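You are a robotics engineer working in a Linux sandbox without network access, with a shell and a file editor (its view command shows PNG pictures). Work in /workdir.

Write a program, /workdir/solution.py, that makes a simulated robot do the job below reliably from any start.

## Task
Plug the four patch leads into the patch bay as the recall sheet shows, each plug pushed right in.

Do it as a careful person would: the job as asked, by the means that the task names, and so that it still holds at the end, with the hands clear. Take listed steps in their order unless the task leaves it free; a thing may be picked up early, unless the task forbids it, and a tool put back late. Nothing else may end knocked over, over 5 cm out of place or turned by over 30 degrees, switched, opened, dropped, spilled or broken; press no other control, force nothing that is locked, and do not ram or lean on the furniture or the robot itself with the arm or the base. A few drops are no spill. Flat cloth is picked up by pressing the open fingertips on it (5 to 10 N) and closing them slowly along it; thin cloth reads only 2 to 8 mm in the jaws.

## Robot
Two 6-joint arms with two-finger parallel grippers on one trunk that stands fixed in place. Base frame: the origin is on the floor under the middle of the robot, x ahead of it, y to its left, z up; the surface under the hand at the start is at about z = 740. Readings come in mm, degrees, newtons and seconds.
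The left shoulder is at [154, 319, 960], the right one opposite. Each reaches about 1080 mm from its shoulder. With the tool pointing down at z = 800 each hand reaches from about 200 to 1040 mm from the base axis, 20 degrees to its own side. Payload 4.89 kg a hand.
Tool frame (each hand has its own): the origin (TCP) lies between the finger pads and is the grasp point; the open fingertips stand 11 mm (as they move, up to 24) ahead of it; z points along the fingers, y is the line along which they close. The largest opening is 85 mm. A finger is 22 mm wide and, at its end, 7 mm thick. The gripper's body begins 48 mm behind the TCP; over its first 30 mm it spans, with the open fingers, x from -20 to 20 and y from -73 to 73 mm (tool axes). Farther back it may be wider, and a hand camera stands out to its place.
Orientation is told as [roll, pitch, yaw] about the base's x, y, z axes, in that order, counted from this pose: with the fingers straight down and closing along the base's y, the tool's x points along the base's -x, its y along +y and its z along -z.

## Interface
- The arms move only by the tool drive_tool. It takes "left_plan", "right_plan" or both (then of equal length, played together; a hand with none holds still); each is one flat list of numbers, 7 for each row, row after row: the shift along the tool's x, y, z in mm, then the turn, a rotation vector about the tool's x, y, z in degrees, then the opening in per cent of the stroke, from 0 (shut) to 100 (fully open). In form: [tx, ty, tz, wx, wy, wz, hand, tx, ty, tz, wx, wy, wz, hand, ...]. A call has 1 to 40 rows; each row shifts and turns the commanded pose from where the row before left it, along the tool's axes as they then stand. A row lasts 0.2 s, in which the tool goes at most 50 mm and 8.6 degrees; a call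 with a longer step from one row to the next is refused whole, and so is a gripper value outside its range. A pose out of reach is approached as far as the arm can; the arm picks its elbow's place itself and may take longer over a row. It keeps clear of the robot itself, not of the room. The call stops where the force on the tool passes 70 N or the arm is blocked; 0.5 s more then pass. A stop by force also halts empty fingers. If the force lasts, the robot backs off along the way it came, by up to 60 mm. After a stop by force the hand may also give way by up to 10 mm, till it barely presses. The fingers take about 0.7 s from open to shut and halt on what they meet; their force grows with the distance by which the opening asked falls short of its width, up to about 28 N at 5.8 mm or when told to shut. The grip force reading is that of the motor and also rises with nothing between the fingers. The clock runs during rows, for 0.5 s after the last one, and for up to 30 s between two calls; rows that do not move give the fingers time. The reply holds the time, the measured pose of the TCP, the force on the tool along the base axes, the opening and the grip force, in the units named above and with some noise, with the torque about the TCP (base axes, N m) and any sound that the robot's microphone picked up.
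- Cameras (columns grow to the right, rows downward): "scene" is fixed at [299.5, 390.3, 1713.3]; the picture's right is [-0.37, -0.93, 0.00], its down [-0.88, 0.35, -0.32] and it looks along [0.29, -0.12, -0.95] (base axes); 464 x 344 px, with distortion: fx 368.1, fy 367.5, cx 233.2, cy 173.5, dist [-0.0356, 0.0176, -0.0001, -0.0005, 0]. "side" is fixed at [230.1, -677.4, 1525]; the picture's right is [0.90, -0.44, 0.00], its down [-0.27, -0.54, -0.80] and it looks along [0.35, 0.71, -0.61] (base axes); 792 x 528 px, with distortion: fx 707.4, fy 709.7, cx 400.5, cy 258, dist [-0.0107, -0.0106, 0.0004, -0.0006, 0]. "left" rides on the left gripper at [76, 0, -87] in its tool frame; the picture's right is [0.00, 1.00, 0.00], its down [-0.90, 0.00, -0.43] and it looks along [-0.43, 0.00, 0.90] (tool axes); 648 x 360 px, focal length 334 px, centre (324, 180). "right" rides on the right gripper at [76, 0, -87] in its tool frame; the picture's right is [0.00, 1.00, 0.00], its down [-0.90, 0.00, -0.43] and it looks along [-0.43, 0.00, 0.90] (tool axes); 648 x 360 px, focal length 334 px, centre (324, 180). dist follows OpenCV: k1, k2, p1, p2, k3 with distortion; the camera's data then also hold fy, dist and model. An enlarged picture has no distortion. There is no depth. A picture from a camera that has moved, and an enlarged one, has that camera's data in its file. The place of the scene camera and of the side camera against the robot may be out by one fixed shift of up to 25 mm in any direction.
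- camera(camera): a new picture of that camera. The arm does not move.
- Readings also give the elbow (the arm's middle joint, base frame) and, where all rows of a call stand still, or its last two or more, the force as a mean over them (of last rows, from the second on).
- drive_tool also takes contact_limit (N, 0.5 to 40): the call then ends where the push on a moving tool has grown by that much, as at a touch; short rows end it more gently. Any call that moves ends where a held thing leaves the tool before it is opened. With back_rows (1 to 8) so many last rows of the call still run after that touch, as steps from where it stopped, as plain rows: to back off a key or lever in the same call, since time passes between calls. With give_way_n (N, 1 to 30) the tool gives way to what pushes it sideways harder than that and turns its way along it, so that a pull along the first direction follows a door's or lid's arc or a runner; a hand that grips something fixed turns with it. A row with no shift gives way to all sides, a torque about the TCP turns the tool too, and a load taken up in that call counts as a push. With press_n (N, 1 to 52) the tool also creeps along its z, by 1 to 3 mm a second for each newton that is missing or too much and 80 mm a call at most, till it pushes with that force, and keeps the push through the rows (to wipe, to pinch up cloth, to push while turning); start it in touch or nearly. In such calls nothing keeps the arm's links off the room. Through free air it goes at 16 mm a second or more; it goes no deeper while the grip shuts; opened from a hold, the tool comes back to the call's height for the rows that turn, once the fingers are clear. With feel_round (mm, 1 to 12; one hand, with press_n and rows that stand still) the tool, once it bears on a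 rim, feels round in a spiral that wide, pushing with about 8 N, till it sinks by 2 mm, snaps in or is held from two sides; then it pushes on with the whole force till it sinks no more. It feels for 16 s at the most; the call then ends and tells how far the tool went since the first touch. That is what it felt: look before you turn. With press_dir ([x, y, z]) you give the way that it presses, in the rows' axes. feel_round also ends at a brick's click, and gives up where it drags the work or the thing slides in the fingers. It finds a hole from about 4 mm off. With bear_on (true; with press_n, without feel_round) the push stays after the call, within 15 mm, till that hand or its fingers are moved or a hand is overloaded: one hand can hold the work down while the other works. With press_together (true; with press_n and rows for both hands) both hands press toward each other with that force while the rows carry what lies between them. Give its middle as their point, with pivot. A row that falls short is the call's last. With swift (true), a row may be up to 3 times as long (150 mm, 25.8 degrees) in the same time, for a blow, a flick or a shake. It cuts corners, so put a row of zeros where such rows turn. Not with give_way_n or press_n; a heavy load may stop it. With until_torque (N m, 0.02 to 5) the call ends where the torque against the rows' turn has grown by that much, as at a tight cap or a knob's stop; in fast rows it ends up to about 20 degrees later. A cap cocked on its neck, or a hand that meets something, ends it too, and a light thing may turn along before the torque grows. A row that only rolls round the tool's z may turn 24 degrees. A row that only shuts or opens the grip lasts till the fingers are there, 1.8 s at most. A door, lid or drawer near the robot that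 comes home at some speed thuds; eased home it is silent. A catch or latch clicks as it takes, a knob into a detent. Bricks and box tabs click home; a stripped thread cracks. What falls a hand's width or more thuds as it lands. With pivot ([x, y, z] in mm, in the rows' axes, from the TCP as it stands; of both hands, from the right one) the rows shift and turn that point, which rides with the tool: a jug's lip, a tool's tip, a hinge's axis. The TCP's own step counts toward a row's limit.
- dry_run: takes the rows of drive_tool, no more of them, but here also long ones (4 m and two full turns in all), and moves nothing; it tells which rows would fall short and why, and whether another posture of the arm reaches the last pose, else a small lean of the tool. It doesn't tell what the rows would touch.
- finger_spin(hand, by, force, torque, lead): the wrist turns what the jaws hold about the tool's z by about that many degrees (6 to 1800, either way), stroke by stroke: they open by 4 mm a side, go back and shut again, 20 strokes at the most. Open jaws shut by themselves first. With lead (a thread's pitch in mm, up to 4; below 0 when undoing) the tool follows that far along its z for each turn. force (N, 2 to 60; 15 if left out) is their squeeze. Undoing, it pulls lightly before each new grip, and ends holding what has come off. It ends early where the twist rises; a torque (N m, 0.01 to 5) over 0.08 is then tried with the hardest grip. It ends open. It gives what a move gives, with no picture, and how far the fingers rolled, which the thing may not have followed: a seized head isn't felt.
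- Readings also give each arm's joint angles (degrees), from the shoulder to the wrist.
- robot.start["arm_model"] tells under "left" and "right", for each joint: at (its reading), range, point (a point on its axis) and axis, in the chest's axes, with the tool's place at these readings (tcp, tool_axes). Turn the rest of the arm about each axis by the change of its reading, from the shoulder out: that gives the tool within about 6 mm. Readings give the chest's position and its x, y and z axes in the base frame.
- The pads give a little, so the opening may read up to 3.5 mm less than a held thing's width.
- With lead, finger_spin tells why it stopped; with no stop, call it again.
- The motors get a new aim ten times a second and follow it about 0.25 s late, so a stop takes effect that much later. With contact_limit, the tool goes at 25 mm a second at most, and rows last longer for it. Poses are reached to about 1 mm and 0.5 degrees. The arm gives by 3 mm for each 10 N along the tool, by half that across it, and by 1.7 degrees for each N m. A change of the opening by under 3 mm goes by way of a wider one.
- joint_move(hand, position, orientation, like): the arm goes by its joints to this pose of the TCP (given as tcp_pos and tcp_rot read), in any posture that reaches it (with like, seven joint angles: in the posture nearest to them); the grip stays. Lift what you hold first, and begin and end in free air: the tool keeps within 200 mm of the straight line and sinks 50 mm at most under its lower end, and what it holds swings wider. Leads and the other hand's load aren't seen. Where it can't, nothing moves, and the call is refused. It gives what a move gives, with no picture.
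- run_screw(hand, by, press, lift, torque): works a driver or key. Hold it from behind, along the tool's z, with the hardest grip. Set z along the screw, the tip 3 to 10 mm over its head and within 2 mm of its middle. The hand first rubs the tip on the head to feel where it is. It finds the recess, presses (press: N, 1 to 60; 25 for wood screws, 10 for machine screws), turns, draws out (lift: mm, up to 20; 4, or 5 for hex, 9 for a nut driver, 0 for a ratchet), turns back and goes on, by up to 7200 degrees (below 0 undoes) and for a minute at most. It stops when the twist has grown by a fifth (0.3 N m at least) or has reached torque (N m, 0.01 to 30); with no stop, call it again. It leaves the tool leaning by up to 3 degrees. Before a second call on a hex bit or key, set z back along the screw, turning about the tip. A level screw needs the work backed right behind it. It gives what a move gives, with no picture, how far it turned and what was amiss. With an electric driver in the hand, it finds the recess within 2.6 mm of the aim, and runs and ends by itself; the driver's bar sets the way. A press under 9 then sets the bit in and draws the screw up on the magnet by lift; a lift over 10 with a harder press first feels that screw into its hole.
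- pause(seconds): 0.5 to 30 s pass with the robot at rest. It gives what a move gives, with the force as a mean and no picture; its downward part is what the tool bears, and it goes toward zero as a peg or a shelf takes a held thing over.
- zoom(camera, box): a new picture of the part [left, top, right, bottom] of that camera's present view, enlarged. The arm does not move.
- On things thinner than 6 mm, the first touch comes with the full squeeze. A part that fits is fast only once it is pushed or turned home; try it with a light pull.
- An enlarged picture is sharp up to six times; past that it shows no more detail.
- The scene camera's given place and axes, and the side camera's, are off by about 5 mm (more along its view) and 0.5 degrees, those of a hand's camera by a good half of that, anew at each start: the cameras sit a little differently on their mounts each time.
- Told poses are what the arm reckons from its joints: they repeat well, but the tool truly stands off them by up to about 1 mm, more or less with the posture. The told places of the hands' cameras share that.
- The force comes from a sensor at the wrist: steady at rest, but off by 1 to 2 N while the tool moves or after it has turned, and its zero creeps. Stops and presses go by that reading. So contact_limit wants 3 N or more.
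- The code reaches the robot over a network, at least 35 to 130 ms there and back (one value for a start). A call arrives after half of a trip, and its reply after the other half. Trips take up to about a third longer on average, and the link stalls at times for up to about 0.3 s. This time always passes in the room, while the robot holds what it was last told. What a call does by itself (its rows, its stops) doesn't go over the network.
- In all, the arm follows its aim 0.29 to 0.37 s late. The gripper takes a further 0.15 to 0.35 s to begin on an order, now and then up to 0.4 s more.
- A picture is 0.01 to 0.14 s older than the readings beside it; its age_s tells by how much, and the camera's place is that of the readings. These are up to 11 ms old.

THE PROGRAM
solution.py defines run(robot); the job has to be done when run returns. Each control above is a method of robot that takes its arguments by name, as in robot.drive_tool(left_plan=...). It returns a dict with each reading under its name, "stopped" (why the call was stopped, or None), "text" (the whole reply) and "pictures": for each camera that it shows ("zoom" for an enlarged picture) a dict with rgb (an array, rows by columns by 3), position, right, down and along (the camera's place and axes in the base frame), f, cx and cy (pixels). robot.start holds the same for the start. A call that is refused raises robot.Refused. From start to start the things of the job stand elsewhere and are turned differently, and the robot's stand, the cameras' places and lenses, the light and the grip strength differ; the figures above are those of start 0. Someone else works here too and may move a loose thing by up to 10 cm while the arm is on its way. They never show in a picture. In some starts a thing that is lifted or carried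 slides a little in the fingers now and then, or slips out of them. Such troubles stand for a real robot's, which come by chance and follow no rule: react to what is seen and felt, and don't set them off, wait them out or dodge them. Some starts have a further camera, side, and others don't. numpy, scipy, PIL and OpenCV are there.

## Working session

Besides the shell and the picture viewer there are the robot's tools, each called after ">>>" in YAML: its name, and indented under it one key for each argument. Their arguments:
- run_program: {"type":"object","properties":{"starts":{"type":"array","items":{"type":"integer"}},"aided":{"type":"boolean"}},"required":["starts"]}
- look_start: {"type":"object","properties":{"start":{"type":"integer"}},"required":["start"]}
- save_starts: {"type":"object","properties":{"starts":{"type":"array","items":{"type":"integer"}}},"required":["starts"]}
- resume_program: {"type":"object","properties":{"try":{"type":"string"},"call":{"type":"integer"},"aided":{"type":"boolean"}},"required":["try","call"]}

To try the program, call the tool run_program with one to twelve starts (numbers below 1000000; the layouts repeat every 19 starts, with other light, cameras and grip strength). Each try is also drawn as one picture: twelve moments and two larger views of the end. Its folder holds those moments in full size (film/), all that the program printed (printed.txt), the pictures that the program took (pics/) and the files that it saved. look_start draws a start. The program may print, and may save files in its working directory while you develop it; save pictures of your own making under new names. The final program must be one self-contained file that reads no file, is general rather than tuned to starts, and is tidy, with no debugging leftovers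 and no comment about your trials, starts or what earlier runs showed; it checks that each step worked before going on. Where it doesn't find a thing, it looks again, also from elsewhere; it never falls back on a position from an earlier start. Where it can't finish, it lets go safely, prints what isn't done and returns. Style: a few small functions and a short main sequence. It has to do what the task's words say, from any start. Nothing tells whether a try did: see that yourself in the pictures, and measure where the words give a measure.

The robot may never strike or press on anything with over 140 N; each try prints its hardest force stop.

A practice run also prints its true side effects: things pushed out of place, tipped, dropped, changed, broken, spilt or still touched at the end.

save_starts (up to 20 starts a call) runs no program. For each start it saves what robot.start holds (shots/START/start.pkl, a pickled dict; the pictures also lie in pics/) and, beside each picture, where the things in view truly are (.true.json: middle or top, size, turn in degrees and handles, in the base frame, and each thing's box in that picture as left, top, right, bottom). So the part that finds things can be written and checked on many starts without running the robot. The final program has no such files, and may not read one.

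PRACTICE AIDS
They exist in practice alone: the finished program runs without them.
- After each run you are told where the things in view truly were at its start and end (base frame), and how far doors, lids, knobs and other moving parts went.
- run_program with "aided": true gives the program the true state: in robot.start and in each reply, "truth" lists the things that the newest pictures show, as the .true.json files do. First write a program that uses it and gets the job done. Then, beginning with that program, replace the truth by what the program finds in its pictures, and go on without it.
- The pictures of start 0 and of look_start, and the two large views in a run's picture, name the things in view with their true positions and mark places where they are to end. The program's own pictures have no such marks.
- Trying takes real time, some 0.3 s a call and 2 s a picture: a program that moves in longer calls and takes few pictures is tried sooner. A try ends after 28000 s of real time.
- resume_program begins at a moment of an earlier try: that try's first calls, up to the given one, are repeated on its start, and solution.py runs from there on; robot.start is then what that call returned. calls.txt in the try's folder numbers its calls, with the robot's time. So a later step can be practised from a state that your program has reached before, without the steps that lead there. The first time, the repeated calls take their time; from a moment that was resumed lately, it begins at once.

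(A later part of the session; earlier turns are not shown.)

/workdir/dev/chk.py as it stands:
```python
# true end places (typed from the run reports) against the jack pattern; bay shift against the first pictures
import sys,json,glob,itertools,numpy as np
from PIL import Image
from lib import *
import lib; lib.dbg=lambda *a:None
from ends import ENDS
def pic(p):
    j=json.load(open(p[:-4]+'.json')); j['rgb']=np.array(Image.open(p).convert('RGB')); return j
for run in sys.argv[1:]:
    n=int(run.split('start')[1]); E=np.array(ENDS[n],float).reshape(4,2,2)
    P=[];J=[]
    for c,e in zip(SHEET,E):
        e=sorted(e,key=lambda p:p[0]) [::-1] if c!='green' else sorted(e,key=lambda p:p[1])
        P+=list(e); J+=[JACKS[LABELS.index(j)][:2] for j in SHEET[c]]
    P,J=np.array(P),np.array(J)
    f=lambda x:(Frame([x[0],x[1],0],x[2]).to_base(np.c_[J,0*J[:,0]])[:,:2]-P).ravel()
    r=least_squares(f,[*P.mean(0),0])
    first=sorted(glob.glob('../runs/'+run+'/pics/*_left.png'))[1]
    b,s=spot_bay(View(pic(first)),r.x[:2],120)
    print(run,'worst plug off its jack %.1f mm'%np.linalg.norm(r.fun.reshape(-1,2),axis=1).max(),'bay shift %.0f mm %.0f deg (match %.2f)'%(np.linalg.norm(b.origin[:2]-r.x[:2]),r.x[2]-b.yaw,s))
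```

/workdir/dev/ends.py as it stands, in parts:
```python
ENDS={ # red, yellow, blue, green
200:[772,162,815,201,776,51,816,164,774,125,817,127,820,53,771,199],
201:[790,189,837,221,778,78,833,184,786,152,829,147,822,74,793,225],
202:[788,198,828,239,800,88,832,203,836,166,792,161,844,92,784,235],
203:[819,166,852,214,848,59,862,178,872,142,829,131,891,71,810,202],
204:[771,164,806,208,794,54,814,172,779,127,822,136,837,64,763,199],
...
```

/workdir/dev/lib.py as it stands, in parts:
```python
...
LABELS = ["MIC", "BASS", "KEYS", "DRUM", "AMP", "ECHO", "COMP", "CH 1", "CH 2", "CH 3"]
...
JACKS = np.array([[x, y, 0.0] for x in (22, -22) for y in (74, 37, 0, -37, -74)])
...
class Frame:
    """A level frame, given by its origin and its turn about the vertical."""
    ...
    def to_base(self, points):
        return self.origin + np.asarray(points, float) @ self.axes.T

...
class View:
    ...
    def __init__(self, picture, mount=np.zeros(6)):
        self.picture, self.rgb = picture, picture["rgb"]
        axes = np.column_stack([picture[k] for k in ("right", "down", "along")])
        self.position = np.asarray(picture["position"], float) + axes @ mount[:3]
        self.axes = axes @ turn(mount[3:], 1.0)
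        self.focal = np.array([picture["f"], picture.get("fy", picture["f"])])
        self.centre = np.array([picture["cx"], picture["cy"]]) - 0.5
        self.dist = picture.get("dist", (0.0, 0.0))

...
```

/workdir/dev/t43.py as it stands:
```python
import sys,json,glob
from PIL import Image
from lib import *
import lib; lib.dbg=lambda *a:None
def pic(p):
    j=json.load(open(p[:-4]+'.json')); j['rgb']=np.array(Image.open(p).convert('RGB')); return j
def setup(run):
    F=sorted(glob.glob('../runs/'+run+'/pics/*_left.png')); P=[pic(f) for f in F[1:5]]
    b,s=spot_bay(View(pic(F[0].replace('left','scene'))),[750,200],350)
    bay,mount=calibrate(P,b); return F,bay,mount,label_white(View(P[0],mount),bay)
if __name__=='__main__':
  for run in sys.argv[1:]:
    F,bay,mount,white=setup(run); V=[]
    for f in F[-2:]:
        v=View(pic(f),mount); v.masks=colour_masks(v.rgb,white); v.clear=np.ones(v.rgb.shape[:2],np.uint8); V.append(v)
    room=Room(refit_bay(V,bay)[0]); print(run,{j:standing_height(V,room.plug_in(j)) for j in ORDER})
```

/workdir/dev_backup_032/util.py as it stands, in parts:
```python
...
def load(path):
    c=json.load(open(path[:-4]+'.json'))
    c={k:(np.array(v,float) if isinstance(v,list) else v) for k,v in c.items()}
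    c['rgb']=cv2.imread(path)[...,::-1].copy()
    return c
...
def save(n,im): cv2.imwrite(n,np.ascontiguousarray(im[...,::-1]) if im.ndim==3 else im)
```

>>> run_program:
  starts: [224,225,226,227,228,229,230,231,232,233,234,235]
  aided: false

```text
start 224: the program ran to its end; ended at 856 s after 300 calls; force stops 0; side effects: none; picture: runs/035_start224/film.png
truly, at the start (base frame, mm): red patch lead middle [679.0, 309.0, 744.0]; red plug middle [563.0, 289.0, 747.0], turned -104.0 degrees; red plug middle [570.0, 336.0, 747.0], turned -127.0 degrees; yellow patch lead middle [724.0, 519.0, 744.0]; yellow plug middle [621.0, 467.0, 747.0], turned -103.0 degrees; yellow plug middle [608.0, 513.0, 747.0], turned 119.0 degrees; blue patch lead middle [592.0, 107.0, 744.0]; blue plug middle [644.0, 4.0, 747.0], turned -115.0 degrees; blue plug middle [597.0, -8.0, 747.0], turned -33.0 degrees; green patch lead middle [429.0, 136.0, 744.0]; green plug middle [488.0, 37.0, 747.0], turned -19.0 degrees; green plug middle [442.0, 22.0, 747.0], turned -3.0 degrees; oscillator module middle [670.0, -100.0, 763.0], turned -90.0 degrees; slider cap middle [540.0, -100.0, 747.0], turned -90.0 degrees; thumb nut middle [540.0, -155.0, 747.0], turned 90.0 degrees; envelope module middle [670.0, -185.0, 763.0], turned -90.0 degrees
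truly, at the end (base frame, mm): red patch lead middle [743.0, 236.0, 894.0]; red plug middle [686.0, 210.0, 796.0], turned 14.0 degrees; red plug middle [725.0, 251.0, 796.0], turned 11.0 degrees; yellow patch lead middle [720.0, 174.0, 837.0]; yellow plug middle [697.0, 100.0, 796.0], turned 119.0 degrees; yellow plug middle [729.0, 215.0, 796.0], turned -28.0 degrees; blue patch lead middle [743.0, 163.0, 895.0]; blue plug middle [690.0, 173.0, 796.0], turned 27.0 degrees; blue plug middle [733.0, 178.0, 796.0], turned 10.0 degrees; green patch lead middle [714.0, 171.0, 840.0]; green plug middle [741.0, 104.0, 796.0], turned 3.0 degrees; green plug middle [681.0, 247.0, 796.0], turned -51.0 degrees; envelope module middle [670.0, -185.0, 763.0], turned -90.0 degrees; knob middle [540.0, -210.0, 748.0], turned -90.0 degrees; thumb nut middle [540.0, -155.0, 747.0], turned 90.0 degrees; synth case middle [670.0, -365.0, 770.0], turned -90.0 degrees
All four leads are plugged in.

start 225: the program ran to its end; ended at 913 s after 325 calls; force stops 0; side effects: none; picture: runs/035_start225/film.png
truly, at the start (base frame, mm): red patch lead middle [682.0, 385.0, 744.0]; red plug middle [566.0, 391.0, 747.0], turned 175.0 degrees; red plug middle [579.0, 437.0, 747.0], turned -154.0 degrees; yellow patch lead middle [728.0, 537.0, 744.0]; yellow plug middle [623.0, 488.0, 747.0], turned -104.0 degrees; yellow plug middle [612.0, 534.0, 747.0], turned 118.0 degrees; blue patch lead middle [600.0, 346.0, 743.0]; blue plug middle [641.0, 316.0, 751.0], turned -55.0 degrees; blue plug middle [618.0, 297.0, 747.0], turned 37.0 degrees; green patch lead middle [495.0, 345.0, 744.0]; green plug middle [549.0, 243.0, 747.0], turned -44.0 degrees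; green plug middle [503.0, 230.0, 747.0], turned -31.0 degrees; thumb nut middle [525.0, 0.0, 747.0], turned 90.0 degrees; slider cap middle [590.0, 0.0, 747.0], turned -90.0 degrees; knob middle [525.0, -55.0, 748.0], turned -90.0 degrees; thumb nut middle [590.0, -55.0, 747.0], turned 90.0 degrees
truly, at the end (base frame, mm): red patch lead middle [773.0, 275.0, 854.0]; red plug middle [745.0, 277.0, 796.0], turned 20.0 degrees; red plug middle [788.0, 315.0, 796.0], turned -24.0 degrees; yellow patch lead middle [776.0, 234.0, 835.0]; yellow plug middle [749.0, 166.0, 797.0], turned 39.0 degrees; yellow plug middle [789.0, 278.0, 796.0], turned -27.0 degrees; blue patch lead middle [787.0, 242.0, 839.0]; blue plug middle [791.0, 241.0, 796.0], turned 105.0 degrees; blue plug middle [747.0, 240.0, 796.0], turned 56.0 degrees; green patch lead middle [769.0, 236.0, 840.0]; green plug middle [793.0, 167.0, 796.0], turned 2.0 degrees; green plug middle [744.0, 314.0, 796.0], turned -38.0 degrees; envelope module middle [720.0, -85.0, 763.0], turned -90.0 degrees; synth case middle [720.0, -265.0, 770.0], turned -90.0 degrees; knob middle [590.0, -110.0, 748.0], turned -90.0 degrees; thumb nut middle [590.0, -55.0, 747.0], turned 90.0 degrees
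All four leads are plugged in.

start 226: the program ran to its end; ended at 1205 s after 437 calls; force stops 0; side effects: none; picture: runs/035_start226/film.png
truly, at the start (base frame, mm): red patch lead middle [692.0, 349.0, 744.0]; red plug middle [575.0, 340.0, 747.0], turned -116.0 degrees; red plug middle [591.0, 385.0, 747.0], turned -160.0 degrees; yellow patch lead middle [720.0, 585.0, 744.0]; yellow plug middle [633.0, 509.0, 747.0], turned -88.0 degrees; yellow plug middle [609.0, 551.0, 747.0], turned 134.0 degrees; blue patch lead middle [600.0, 142.0, 744.0]; blue plug middle [652.0, 38.0, 747.0], turned 3.0 degrees; blue plug middle [605.0, 30.0, 747.0], turned -13.0 degrees; green patch lead middle [453.0, 330.0, 744.0]; green plug middle [489.0, 220.0, 747.0], turned -41.0 degrees; green plug middle [441.0, 215.0, 747.0], turned -42.0 degrees; thumb nut middle [475.0, -50.0, 747.0], turned 90.0 degrees; slider cap middle [540.0, -50.0, 747.0], turned -90.0 degrees; knob middle [475.0, -105.0, 748.0], turned -90.0 degrees; thumb nut middle [540.0, -105.0, 747.0], turned 90.0 degrees
truly, at the end (base frame, mm): red patch lead middle [671.0, 245.0, 850.0]; red plug middle [689.0, 256.0, 796.0], turned 117.0 degrees; red plug middle [738.0, 285.0, 796.0], turned 42.0 degrees; yellow patch lead middle [706.0, 202.0, 843.0]; yellow plug middle [671.0, 146.0, 796.0], turned 15.0 degrees; yellow plug middle [732.0, 249.0, 796.0], turned -35.0 degrees; blue patch lead middle [737.0, 217.0, 896.0]; blue plug middle [683.0, 219.0, 796.0], turned -3.0 degrees; blue plug middle [727.0, 212.0, 796.0], turned 7.0 degrees; green patch lead middle [706.0, 210.0, 836.0]; green plug middle [715.0, 139.0, 796.0], turned -4.0 degrees; green plug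 middle [694.0, 292.0, 796.0], turned -74.0 degrees; envelope module middle [670.0, -135.0, 763.0], turned -90.0 degrees; knob middle [540.0, -160.0, 748.0], turned -90.0 degrees; thumb nut middle [540.0, -105.0, 747.0], turned 90.0 degrees; synth case middle [670.0, -315.0, 770.0], turned -90.0 degrees
All four leads are plugged in.

start 227: the program ran to its end; ended at 828 s after 293 calls; force stops 0; side effects: none; picture: runs/035_start227/film.png
truly, at the start (base frame, mm): red patch lead middle [856.0, 317.0, 744.0]; red plug middle [743.0, 293.0, 748.0], turned -125.0 degrees; red plug middle [743.0, 342.0, 748.0], turned 169.0 degrees; yellow patch lead middle [846.0, 404.0, 744.0]; yellow plug middle [732.0, 392.0, 747.0], turned -129.0 degrees; yellow plug middle [737.0, 440.0, 747.0], turned 101.0 degrees; blue patch lead middle [770.0, 225.0, 744.0]; blue plug middle [792.0, 114.0, 747.0], turned -161.0 degrees; blue plug middle [744.0, 115.0, 747.0], turned -21.0 degrees; green patch lead middle [695.0, 301.0, 744.0]; green plug middle [688.0, 186.0, 747.0], turned -137.0 degrees; green plug middle [642.0, 199.0, 747.0], turned -54.0 degrees; thumb nut middle [675.0, -100.0, 747.0], turned 90.0 degrees; knob middle [675.0, -155.0, 748.0], turned -90.0 degrees; thumb nut middle [675.0, -210.0, 747.0], turned 90.0 degrees; slider cap middle [740.0, -100.0, 747.0], turned -90.0 degrees
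truly, at the end (base frame, mm): red patch lead middle [933.0, 171.0, 842.0]; red plug middle [863.0, 156.0, 796.0], turned 122.0 degrees; red plug middle [906.0, 195.0, 796.0], turned -3.0 degrees; yellow patch lead middle [895.0, 115.0, 840.0]; yellow plug middle [869.0, 45.0, 796.0], turned 91.0 degrees; yellow plug middle [907.0, 158.0, 796.0], turned -28.0 degrees; blue patch lead middle [920.0, 113.0, 893.0]; blue plug middle [866.0, 119.0, 796.0], turned 29.0 degrees; blue plug middle [909.0, 122.0, 796.0], turned 4.0 degrees; green patch lead middle [891.0, 117.0, 838.0]; green plug middle [913.0, 48.0, 796.0], turned 2.0 degrees; green plug middle [861.0, 193.0, 796.0], turned -51.0 degrees; synth case middle [870.0, -365.0, 770.0], turned -90.0 degrees; knob middle [740.0, -210.0, 748.0], turned -90.0 degrees; power board middle [735.0, -365.0, 747.0], turned -88.0 degrees; envelope module middle [870.0, -185.0, 763.0], turned -90.0 degrees
All four leads are plugged in.

start 228: the program ran to its end; ended at 810 s after 293 calls; force stops 0; side effects: none; picture: runs/035_start228/film.png
truly, at the start (base frame, mm): red patch lead middle [734.0, 390.0, 744.0]; red plug middle [623.0, 363.0, 748.0], turned -152.0 degrees; red plug middle [619.0, 410.0, 747.0], turned 114.0 degrees; yellow patch lead middle [792.0, 533.0, 744.0]; yellow plug middle [694.0, 473.0, 747.0], turned -98.0 degrees; yellow plug middle [677.0, 518.0, 747.0], turned 124.0 degrees; blue patch lead middle [584.0, 335.0, 744.0]; blue plug middle [596.0, 221.0, 747.0], turned -119.0 degrees; blue plug middle [548.0, 226.0, 747.0], turned 156.0 degrees; green patch lead middle [537.0, 201.0, 744.0]; green plug middle [528.0, 85.0, 747.0], turned -67.0 degrees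; green plug middle [482.0, 99.0, 747.0], turned -105.0 degrees; slider cap middle [540.0, -50.0, 747.0], turned -90.0 degrees; thumb nut middle [475.0, -50.0, 747.0], turned 90.0 degrees; oscillator module middle [670.0, -50.0, 763.0], turned -90.0 degrees; thumb nut middle [540.0, -105.0, 747.0], turned 90.0 degrees
truly, at the end (base frame, mm): red patch lead middle [736.0, 220.0, 858.0]; red plug middle [688.0, 230.0, 796.0], turned 140.0 degrees; red plug middle [724.0, 275.0, 796.0], turned 14.0 degrees; yellow patch lead middle [723.0, 186.0, 841.0]; yellow plug middle [711.0, 121.0, 796.0], turned 89.0 degrees; yellow plug middle [732.0, 239.0, 796.0], turned -39.0 degrees; blue patch lead middle [759.0, 183.0, 887.0]; blue plug middle [697.0, 193.0, 796.0], turned 37.0 degrees; blue plug middle [739.0, 202.0, 796.0], turned 13.0 degrees; green patch lead middle [722.0, 194.0, 839.0]; green plug middle [754.0, 130.0, 796.0], turned 11.0 degrees; green plug middle [681.0, 266.0, 796.0], turned -50.0 degrees; envelope module middle [670.0, -135.0, 763.0], turned -90.0 degrees; knob middle [540.0, -160.0, 748.0], turned -90.0 degrees; synth case middle [670.0, -315.0, 770.0], turned -90.0 degrees; thumb nut middle [540.0, -105.0, 747.0], turned 90.0 degrees
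All four leads are plugged in.

start 229: the program ran to its end; ended at 735 s after 272 calls; force stops 0; side effects: none; picture: runs/035_start229/film.png
truly, at the start (base frame, mm): red patch lead middle [680.0, 480.0, 744.0]; red plug middle [596.0, 402.0, 747.0], turned -84.0 degrees; red plug middle [571.0, 443.0, 747.0], turned -107.0 degrees; yellow patch lead middle [750.0, 571.0, 744.0]; yellow plug middle [640.0, 537.0, 747.0], turned -112.0 degrees; yellow plug middle [636.0, 585.0, 747.0], turned 110.0 degrees; blue patch lead middle [591.0, 255.0, 744.0]; blue plug middle [639.0, 150.0, 747.0], turned -147.0 degrees; blue plug middle [593.0, 139.0, 747.0], turned -8.0 degrees; green patch lead middle [527.0, 209.0, 744.0]; green plug middle [539.0, 94.0, 747.0], turned -19.0 degrees; green plug middle [492.0, 100.0, 747.0], turned -20.0 degrees; thumb nut middle [525.0, 0.0, 747.0], turned 90.0 degrees; slider cap middle [590.0, 0.0, 747.0], turned -90.0 degrees; knob middle [525.0, -55.0, 748.0], turned -90.0 degrees; thumb nut middle [590.0, -55.0, 747.0], turned 90.0 degrees
truly, at the end (base frame, mm): red patch lead middle [795.0, 256.0, 879.0]; red plug middle [737.0, 270.0, 796.0], turned 50.0 degrees; red plug middle [782.0, 305.0, 796.0], turned -20.0 degrees; yellow patch lead middle [761.0, 219.0, 844.0]; yellow plug middle [732.0, 159.0, 796.0], turned 34.0 degrees; yellow plug middle [781.0, 268.0, 796.0], turned -28.0 degrees; blue patch lead middle [798.0, 218.0, 887.0]; blue plug middle [736.0, 233.0, 796.0], turned 18.0 degrees; blue plug middle [779.0, 232.0, 796.0], turned -1.0 degrees; green patch lead middle [760.0, 227.0, 842.0]; green plug middle [776.0, 157.0, 796.0], turned -8.0 degrees; green plug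 middle [738.0, 307.0, 796.0], turned -53.0 degrees; synth case middle [720.0, -265.0, 770.0], turned -90.0 degrees; envelope module middle [720.0, -85.0, 763.0], turned -90.0 degrees; knob middle [525.0, -55.0, 748.0], turned -90.0 degrees; oscillator module middle [720.0, 0.0, 763.0], turned -90.0 degrees
All four leads are plugged in.

start 230: the program ran to its end; ended at 805 s after 290 calls; force stops 0; side effects: none; picture: runs/035_start230/film.png
truly, at the start (base frame, mm): red patch lead middle [880.0, 326.0, 744.0]; red plug middle [783.0, 277.0, 747.0], turned -105.0 degrees; red plug middle [775.0, 324.0, 747.0], turned 110.0 degrees; yellow patch lead middle [739.0, 359.0, 744.0]; yellow plug middle [621.0, 358.0, 747.0], turned -117.0 degrees; yellow plug middle [638.0, 403.0, 747.0], turned 77.0 degrees; blue patch lead middle [663.0, 183.0, 744.0]; blue plug middle [688.0, 71.0, 747.0], turned -130.0 degrees; blue plug middle [639.0, 71.0, 747.0], turned -48.0 degrees; green patch lead middle [572.0, 169.0, 744.0]; green plug middle [602.0, 58.0, 747.0], turned -44.0 degrees; green plug middle [554.0, 55.0, 747.0], turned -44.0 degrees; thumb nut middle [575.0, -100.0, 747.0], turned 90.0 degrees; slider cap middle [640.0, -100.0, 747.0], turned -90.0 degrees; knob middle [575.0, -155.0, 748.0], turned -90.0 degrees; thumb nut middle [640.0, -155.0, 747.0], turned 90.0 degrees
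truly, at the end (base frame, mm): red patch lead middle [811.0, 181.0, 889.0]; red plug middle [758.0, 156.0, 796.0], turned 4.0 degrees; red plug middle [798.0, 198.0, 796.0], turned -1.0 degrees; yellow patch lead middle [827.0, 114.0, 884.0]; yellow plug middle [771.0, 46.0, 796.0], turned -14.0 degrees; yellow plug middle [802.0, 161.0, 796.0], turned -20.0 degrees; blue patch lead middle [822.0, 97.0, 885.0]; blue plug middle [763.0, 119.0, 796.0], turned 24.0 degrees; blue plug middle [806.0, 124.0, 796.0], turned 1.0 degrees; green patch lead middle [790.0, 116.0, 843.0]; green plug middle [815.0, 51.0, 796.0], turned 6.0 degrees; green plug middle [754.0, 193.0, 796.0], turned -47.0 degrees; synth case middle [770.0, -365.0, 770.0], turned -90.0 degrees; power board middle [635.0, -365.0, 747.0], turned -88.0 degrees; envelope module middle [770.0, -185.0, 763.0], turned -90.0 degrees; oscillator module middle [770.0, -100.0, 763.0], turned -90.0 degrees
All four leads are plugged in.

start 231: the program ran to its end; ended at 743 s after 269 calls; force stops 0; side effects: none; picture: runs/035_start231/film.png
truly, at the start (base frame, mm): red patch lead middle [841.0, 304.0, 744.0]; red plug middle [726.0, 308.0, 747.0], turned -130.0 degrees; red plug middle [737.0, 355.0, 747.0], turned -144.0 degrees; yellow patch lead middle [786.0, 416.0, 744.0]; yellow plug middle [671.0, 404.0, 747.0], turned -124.0 degrees; yellow plug middle [676.0, 452.0, 747.0], turned 99.0 degrees; blue patch lead middle [656.0, 216.0, 744.0]; blue plug middle [683.0, 104.0, 747.0], turned -139.0 degrees; blue plug middle [635.0, 103.0, 748.0], turned -116.0 degrees; green patch lead middle [615.0, 103.0, 744.0]; green plug middle [661.0, -5.0, 747.0], turned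 -39.0 degrees; green plug middle [614.0, 0.0, 747.0], turned -137.0 degrees; thumb nut middle [575.0, -100.0, 747.0], turned 90.0 degrees; knob middle [575.0, -155.0, 748.0], turned -90.0 degrees; slider cap middle [640.0, -100.0, 747.0], turned -90.0 degrees; thumb nut middle [640.0, -155.0, 747.0], turned 90.0 degrees
truly, at the end (base frame, mm): red patch lead middle [834.0, 154.0, 851.0]; red plug middle [779.0, 167.0, 796.0], turned 58.0 degrees; red plug middle [825.0, 202.0, 796.0], turned 0.0 degrees; yellow patch lead middle [837.0, 100.0, 888.0]; yellow plug middle [773.0, 56.0, 796.0], turned -12.0 degrees; yellow plug middle [823.0, 165.0, 796.0], turned -37.0 degrees; blue patch lead middle [851.0, 129.0, 873.0]; blue plug middle [821.0, 128.0, 796.0], turned 0.0 degrees; blue plug middle [777.0, 130.0, 796.0], turned -26.0 degrees; green patch lead middle [825.0, 141.0, 855.0]; green plug middle [817.0, 54.0, 796.0], turned -5.0 degrees; green plug middle [780.0, 204.0, 796.0], turned -69.0 degrees; synth case middle [770.0, -365.0, 770.0], turned -90.0 degrees; envelope module middle [770.0, -185.0, 763.0], turned -90.0 degrees; power board middle [635.0, -365.0, 747.0], turned -88.0 degrees; knob middle [575.0, -155.0, 748.0], turned -90.0 degrees
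All four leads are plugged in.

start 232: the program ran to its end; ended at 717 s after 264 calls; force stops 0; side effects: none; picture: runs/035_start232/film.png
truly, at the start (base frame, mm): red patch lead middle [784.0, 304.0, 744.0]; red plug middle [668.0, 301.0, 747.0], turned -127.0 degrees; red plug middle [677.0, 348.0, 747.0], turned -140.0 degrees; yellow patch lead middle [857.0, 428.0, 744.0]; yellow plug middle [743.0, 441.0, 747.0], turned -136.0 degrees; yellow plug middle [758.0, 487.0, 747.0], turned 86.0 degrees; blue patch lead middle [716.0, 130.0, 744.0]; blue plug middle [717.0, 15.0, 747.0], turned -157.0 degrees; blue plug middle [670.0, 25.0, 747.0], turned -46.0 degrees; green patch lead middle [609.0, 140.0, 744.0]; green plug middle [598.0, 25.0, 747.0], turned -65.0 degrees; green plug middle [553.0, 39.0, 747.0], turned -65.0 degrees; thumb nut middle [575.0, -100.0, 747.0], turned 90.0 degrees; knob middle [575.0, -155.0, 748.0], turned -90.0 degrees; slider cap middle [640.0, -100.0, 747.0], turned -90.0 degrees; thumb nut middle [640.0, -155.0, 747.0], turned 90.0 degrees
truly, at the end (base frame, mm): red patch lead middle [872.0, 181.0, 866.0]; red plug middle [802.0, 191.0, 796.0], turned 12.0 degrees; red plug middle [851.0, 221.0, 796.0], turned -7.0 degrees; yellow patch lead middle [825.0, 145.0, 837.0]; yellow plug middle [787.0, 81.0, 796.0], turned 89.0 degrees; yellow plug middle [846.0, 185.0, 796.0], turned -24.0 degrees; blue patch lead middle [852.0, 112.0, 873.0]; blue plug middle [797.0, 154.0, 796.0], turned 44.0 degrees; blue plug middle [841.0, 148.0, 796.0], turned -9.0 degrees; green patch lead middle [819.0, 146.0, 837.0]; green plug middle [831.0, 75.0, 796.0], turned -9.0 degrees; green plug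 middle [807.0, 227.0, 796.0], turned -72.0 degrees; envelope module middle [770.0, -185.0, 763.0], turned -90.0 degrees; knob middle [640.0, -210.0, 748.0], turned -90.0 degrees; synth case middle [770.0, -365.0, 770.0], turned -90.0 degrees; thumb nut middle [640.0, -155.0, 747.0], turned 90.0 degrees
All four leads are plugged in.

start 233: the program ran to its end; ended at 1076 s after 402 calls; force stops 0; side effects: none; picture: runs/035_start233/film.png
truly, at the start (base frame, mm): red patch lead middle [664.0, 267.0, 745.0]; red plug middle [551.0, 294.0, 747.0], turned -29.0 degrees; red plug middle [571.0, 332.0, 747.0], turned -1.0 degrees; yellow patch lead middle [813.0, 480.0, 744.0]; yellow plug middle [722.0, 408.0, 747.0], turned -91.0 degrees; yellow plug middle [701.0, 451.0, 747.0], turned 131.0 degrees; blue patch lead middle [625.0, 310.0, 744.0]; blue plug middle [637.0, 196.0, 747.0], turned 136.0 degrees; blue plug middle [588.0, 200.0, 748.0], turned -135.0 degrees; green patch lead middle [506.0, 124.0, 744.0]; green plug middle [570.0, 29.0, 747.0], turned -25.0 degrees; green plug middle [526.0, 11.0, 747.0], turned -26.0 degrees; thumb nut middle [525.0, -100.0, 747.0], turned 90.0 degrees; slider cap middle [590.0, -100.0, 747.0], turned -90.0 degrees; knob middle [525.0, -155.0, 748.0], turned -90.0 degrees; thumb nut middle [590.0, -155.0, 747.0], turned 90.0 degrees
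truly, at the end (base frame, mm): red patch lead middle [701.0, 185.0, 854.0]; red plug middle [746.0, 237.0, 796.0], turned -139.0 degrees; red plug middle [706.0, 196.0, 796.0], turned -35.0 degrees; yellow patch lead middle [739.0, 157.0, 839.0]; yellow plug middle [715.0, 86.0, 796.0], turned 94.0 degrees; yellow plug middle [750.0, 200.0, 796.0], turned -30.0 degrees; blue patch lead middle [773.0, 132.0, 874.0]; blue plug middle [709.0, 159.0, 796.0], turned 19.0 degrees; blue plug middle [753.0, 163.0, 796.0], turned 0.0 degrees; green patch lead middle [735.0, 152.0, 840.0]; green plug middle [759.0, 89.0, 796.0], turned 5.0 degrees; green plug middle [703.0, 233.0, 796.0], turned -33.0 degrees; knob middle [590.0, -210.0, 748.0], turned -90.0 degrees; envelope module middle [720.0, -185.0, 763.0], turned -90.0 degrees; thumb nut middle [590.0, -155.0, 747.0], turned 90.0 degrees; thumb nut middle [525.0, -210.0, 747.0], turned 90.0 degrees
All four leads are plugged in.

start 234: the program ran to its end; ended at 1127 s after 412 calls; force stops 0; side effects: none; picture: runs/035_start234/film.png
truly, at the start (base frame, mm): red patch lead middle [704.0, 468.0, 745.0]; red plug middle [608.0, 401.0, 747.0], turned 114.0 degrees; red plug middle [594.0, 445.0, 747.0], turned 118.0 degrees; yellow patch lead middle [688.0, 525.0, 745.0]; yellow plug middle [579.0, 507.0, 747.0], turned -73.0 degrees; yellow plug middle [571.0, 544.0, 747.0], turned -92.0 degrees; blue patch lead middle [637.0, 287.0, 744.0]; blue plug middle [644.0, 172.0, 747.0], turned -153.0 degrees; blue plug middle [597.0, 179.0, 747.0], turned -42.0 degrees; green patch lead middle [564.0, 263.0, 744.0]; green plug middle [550.0, 148.0, 747.0], turned -67.0 degrees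; green plug middle [505.0, 164.0, 747.0], turned -75.0 degrees; thumb nut middle [525.0, 0.0, 747.0], turned 90.0 degrees; knob middle [525.0, -55.0, 748.0], turned -90.0 degrees; slider cap middle [590.0, 0.0, 747.0], turned -90.0 degrees; thumb nut middle [590.0, -55.0, 747.0], turned 90.0 degrees
truly, at the end (base frame, mm): red patch lead middle [764.0, 338.0, 858.0]; red plug middle [750.0, 294.0, 796.0], turned 115.0 degrees; red plug middle [803.0, 316.0, 796.0], turned -155.0 degrees; yellow patch lead middle [766.0, 244.0, 836.0]; yellow plug middle [716.0, 188.0, 796.0], turned 44.0 degrees; yellow plug middle [792.0, 281.0, 796.0], turned -41.0 degrees; blue patch lead middle [782.0, 214.0, 886.0]; blue plug middle [739.0, 258.0, 796.0], turned 20.0 degrees; blue plug middle [781.0, 245.0, 796.0], turned -27.0 degrees; green patch lead middle [757.0, 247.0, 837.0]; green plug middle [758.0, 175.0, 796.0], turned -11.0 degrees; green plug middle [761.0, 329.0, 796.0], turned -88.0 degrees; envelope module middle [720.0, -85.0, 763.0], turned -90.0 degrees; knob middle [590.0, -110.0, 748.0], turned -90.0 degrees; synth case middle [720.0, -265.0, 770.0], turned -90.0 degrees; thumb nut middle [590.0, -55.0, 747.0], turned 90.0 degrees
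All four leads are plugged in.

start 235: the program ran to its end; ended at 2650 s after 933 calls; force stops 0; side effects: pb yellow lead a on the floor; pb yellow lead b on the floor; picture: runs/035_start235/film.png
truly, at the start (base frame, mm): red patch lead middle [794.0, 392.0, 745.0]; red plug middle [694.0, 335.0, 747.0], turned -35.0 degrees; red plug middle [678.0, 381.0, 747.0], turned -76.0 degrees; yellow patch lead middle [973.0, 524.0, 744.0]; yellow plug middle [877.0, 460.0, 747.0], turned -104.0 degrees; yellow plug middle [860.0, 504.0, 747.0], turned 130.0 degrees; blue patch lead middle [753.0, 335.0, 748.0]; blue plug middle [787.0, 229.0, 747.0], turned 24.0 degrees; blue plug middle [748.0, 228.0, 749.0], turned 9.0 degrees; green patch lead middle [658.0, 169.0, 744.0]; green plug middle [701.0, 61.0, 747.0], turned -38.0 degrees; green plug middle [653.0, 54.0, 747.0], turned -38.0 degrees; thumb nut middle [675.0, -50.0, 747.0], turned 90.0 degrees; knob middle [675.0, -105.0, 748.0], turned -90.0 degrees; thumb nut middle [675.0, -160.0, 747.0], turned 90.0 degrees; slider cap middle [740.0, -50.0, 747.0], turned -90.0 degrees
truly, at the end (base frame, mm): red patch lead middle [972.0, 155.0, 847.0]; red plug middle [975.0, 193.0, 796.0], turned 130.0 degrees; red plug middle [918.0, 202.0, 796.0], turned -127.0 degrees; yellow patch lead middle [595.0, 61.0, 37.0]; yellow plug middle [625.0, -85.0, 7.0], turned 49.0 degrees; yellow plug middle [648.0, 196.0, 7.0], turned 128.0 degrees; blue patch lead middle [859.0, 136.0, 831.0]; blue plug middle [890.0, 178.0, 796.0], turned -178.0 degrees; blue plug middle [919.0, 145.0, 796.0], turned 146.0 degrees; green patch lead middle [850.0, 162.0, 847.0]; green plug middle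 [819.0, 160.0, 798.0], turned 0.0 degrees; green plug middle [863.0, 97.0, 796.0], turned 110.0 degrees; envelope module middle [870.0, -135.0, 763.0], turned -90.0 degrees; knob middle [740.0, -160.0, 748.0], turned -90.0 degrees; thumb nut middle [740.0, -105.0, 747.0], turned 90.0 degrees; synth case middle [870.0, -315.0, 770.0], turned -90.0 degrees
Not done: no plug is home in BASS, CH 3, ECHO
```

```bash
cd /workdir/dev; cmp ../solution.py ../runs/035_start235/solution.py && echo "solution.py is the tested file"; cat >> ends.py <<'E'
ENDS.update({
224:[686,210,725,251,697,100,729,215,690,173,733,178,741,104,681,247],
225:[745,277,788,315,749,166,789,278,791,241,747,240,793,167,744,314],
226:[689,256,738,285,671,146,732,249,683,219,727,212,715,139,694,292],
227:[863,156,906,195,869,45,907,158,866,119,909,122,913,48,861,193],
228:[688,230,724,275,711,121,732,239,697,193,739,202,754,130,681,266],
229:[737,270,782,305,732,159,781,268,736,233,779,232,776,157,738,307],
230:[758,156,798,198,771,46,802,161,763,119,806,124,815,51,754,193],
231:[779,167,825,202,773,56,823,165,821,128,777,130,817,54,780,204],
232:[802,191,851,221,787,81,846,185,797,154,841,148,831,75,807,227],
233:[746,237,706,196,715,86,750,200,709,159,753,163,759,89,703,233],
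234:[750,294,803,316,716,188,792,281,739,258,781,245,758,175,761,329],
})
E
python chk.py $(ls ../runs | grep ^035_ | grep -v 235); python t43.py 035_start225 032_start206 | sed 's/np.float64//g'
python - <<'E'
from lib import *
import lib; lib.dbg=lambda *a:None
from t43 import *
F,bay,mount,white=setup('035_start235')
P=np.array([[975,193],[918,202],[919,145],[890,178],[863,97]],float); J=JACKS[[LABELS.index(j) for j in('MIC','COMP','KEYS','CH 1','AMP')]]
r=least_squares(lambda x:(Frame([x[0],x[1],0],x[2]).to_base(J)[:,:2]-P).ravel(),[900,160,-40])
print('235 bay moved %.0f mm, turned %.0f deg, fit %.1f'%(np.linalg.norm(r.x[:2]-bay.origin[:2]),r.x[2]-bay.yaw,abs(r.fun).max()))
from PIL import ImageDraw
S=[f for f in F if np.linalg.norm(np.array(json.load(open(f[:-4]+'.json'))['position'])[2]-1219)<8]
print([f.split('/')[-1].split('_')[0] for f in S])
S=S[:16]; M=Image.new('RGB',(4*440,4*300))
for k,f in enumerate(S):
    im=Image.open(f).convert('RGB').crop((110,0,550,300)); ImageDraw.Draw(im).text((4,4),f.split('/')[-1],fill='white'); M.paste(im,(k%4*440,k//4*300))
M.save('m.png')
E
```

```text
solution.py is the tested file
035_start224 worst plug off its jack 0.7 mm bay shift 2 mm 0 deg (match 0.76)
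035_start225 worst plug off its jack 0.5 mm bay shift 3 mm -1 deg (match 0.71)
035_start226 worst plug off its jack 0.6 mm bay shift 2 mm 0 deg (match 0.69)
035_start227 worst plug off its jack 0.8 mm bay shift 6 mm 0 deg (match 0.75)
035_start228 worst plug off its jack 1.0 mm bay shift 3 mm -0 deg (match 0.80)
035_start229 worst plug off its jack 0.8 mm bay shift 6 mm 1 deg (match 0.75)
035_start230 worst plug off its jack 0.5 mm bay shift 3 mm 1 deg (match 0.75)
035_start231 worst plug off its jack 0.7 mm bay shift 2 mm 0 deg (match 0.77)
035_start232 worst plug off its jack 0.5 mm bay shift 2 mm 1 deg (match 0.71)
035_start233 worst plug off its jack 0.7 mm bay shift 17 mm 8 deg (match 0.56)
035_start234 worst plug off its jack 0.7 mm bay shift 4 mm 0 deg (match 0.80)
035_start225 {'KEYS': (1.5), 'CH 1': (1.5), 'AMP': (0.5), 'BASS': (0.5), 'CH 3': (1.5), 'MIC': (-1.5), 'COMP': (1.0), 'ECHO': (0.5)}
032_start206 {'KEYS': (1.5), 'CH 1': (0.0), 'AMP': (0.0), 'BASS': (-0.5), 'CH 3': (1.5), 'MIC': (-4.0), 'COMP': (0.5), 'ECHO': (0.0)}
235 bay moved 54 mm, turned -49 deg, fit 0.4
['023', '066', '115', '145', '177', '215', '233', '252', '281', '320', '338', '356', '383', '410', '441', '469', '477', '511', '540', '573', '606', '615', '647', '655', '711', '749', '791', '818', '850', '883', '917', '925', '941', '949', '965', '973', '990']
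```

View /workdir/dev/m.png

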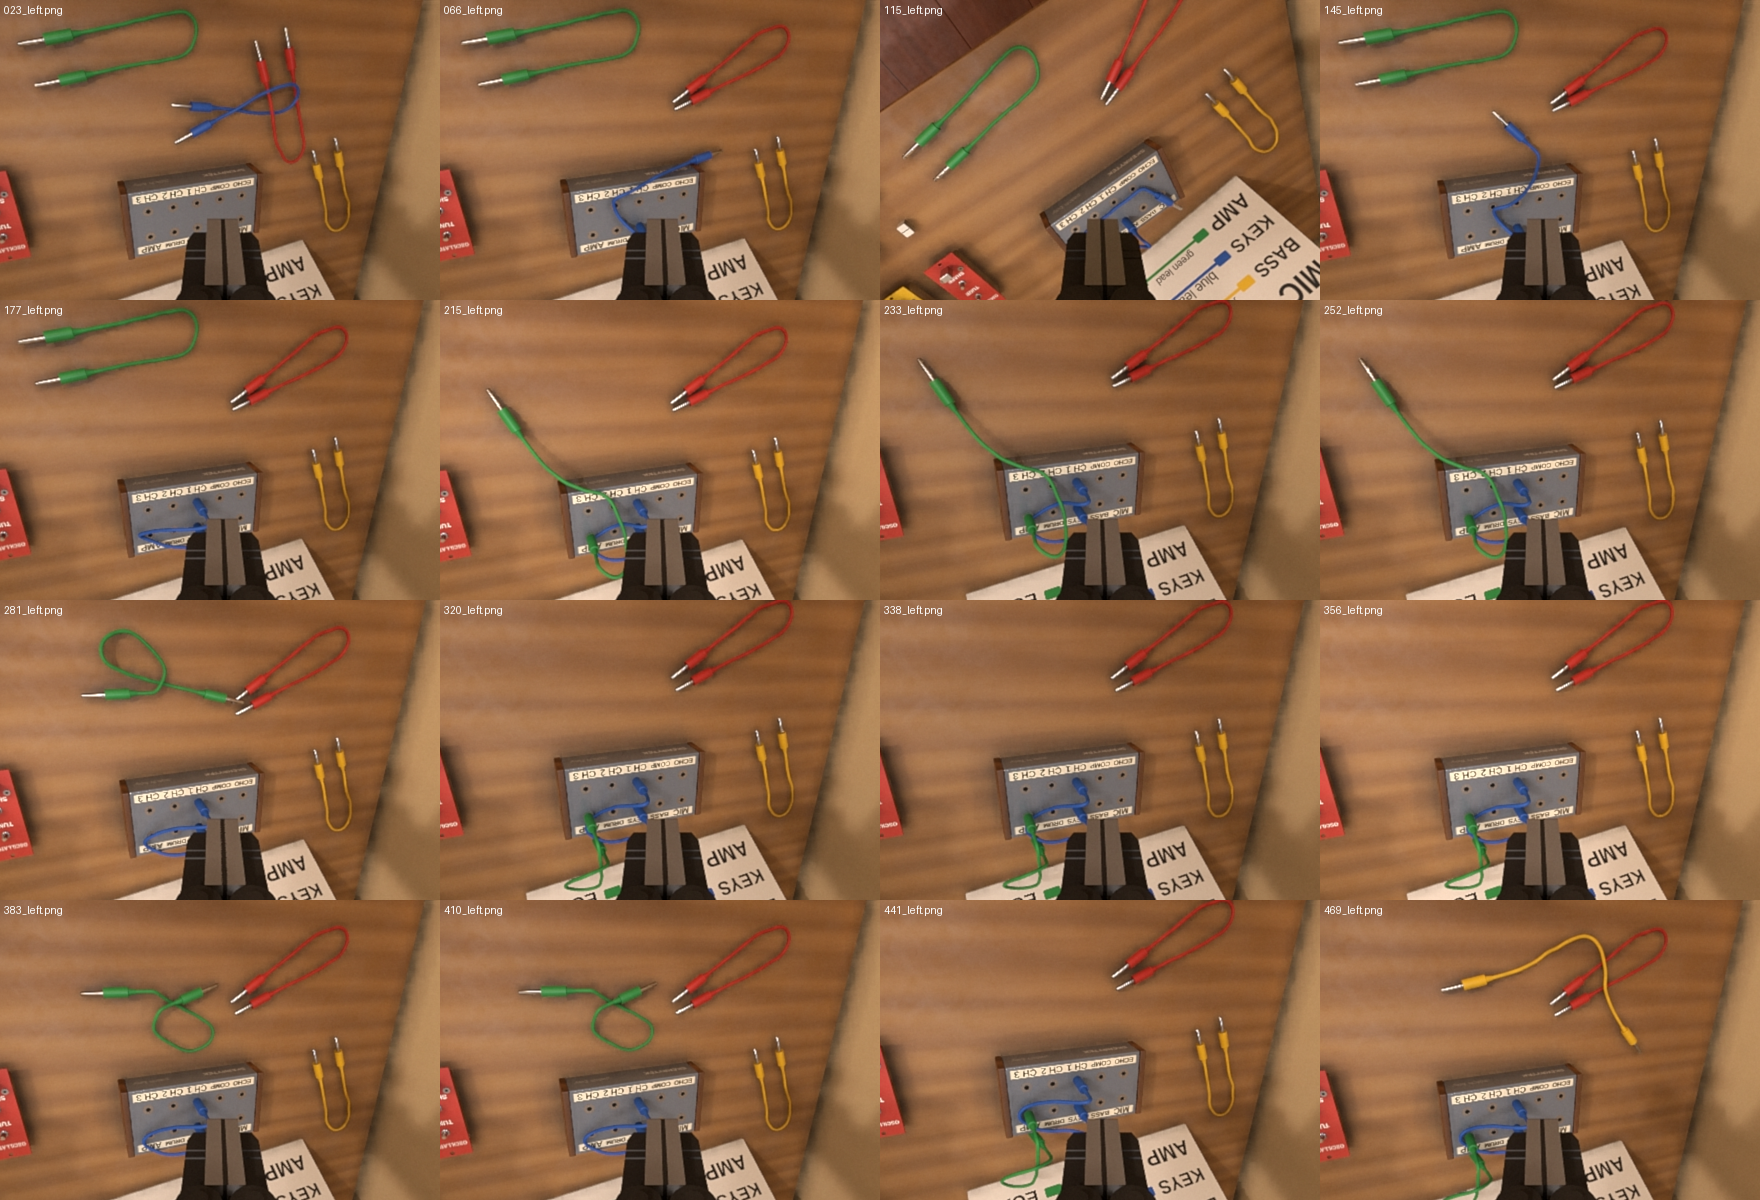

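View /workdir/runs/035_start235/film.png

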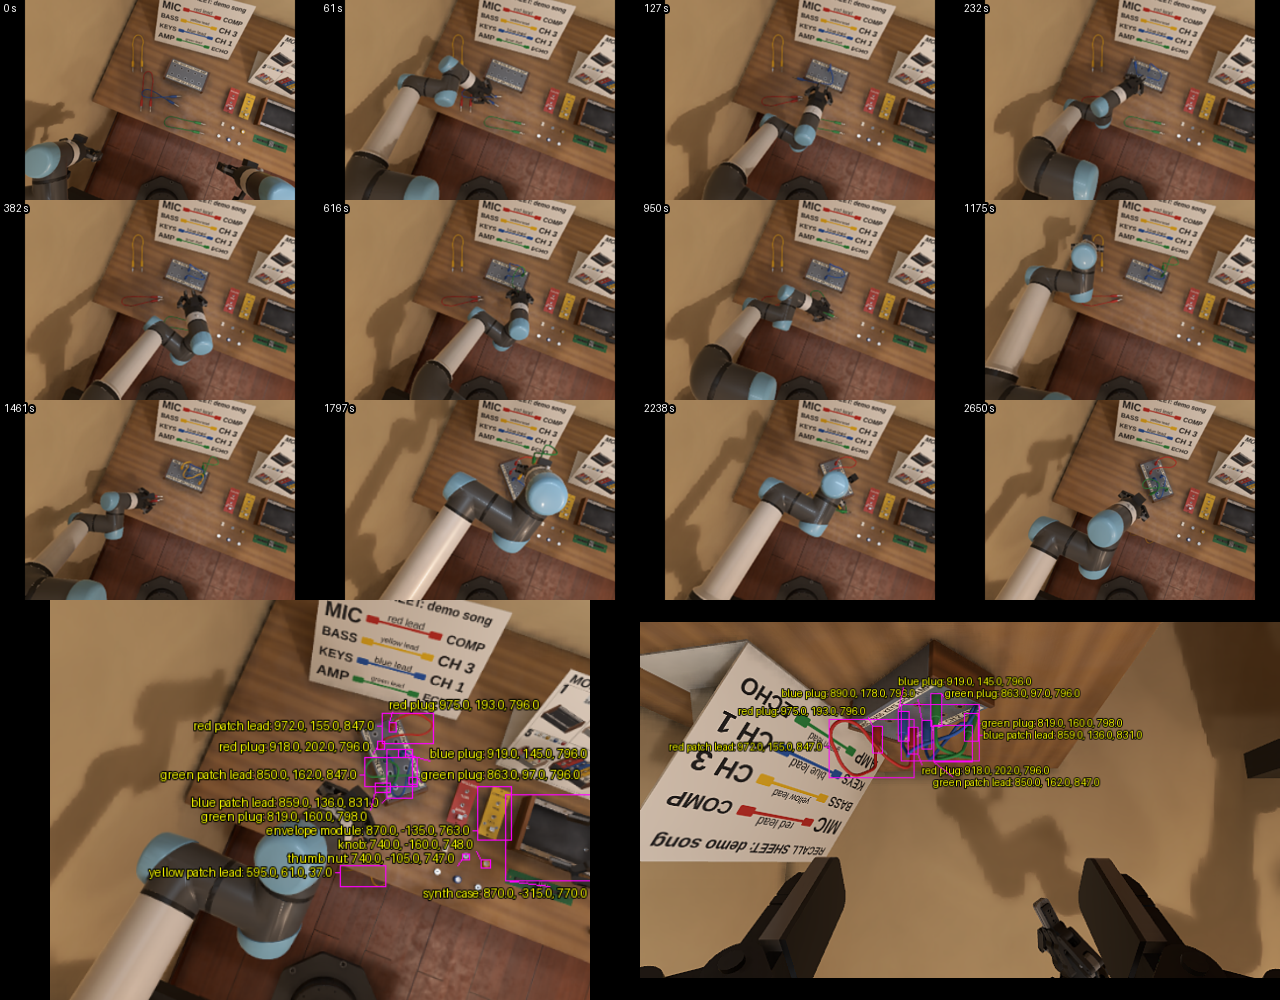

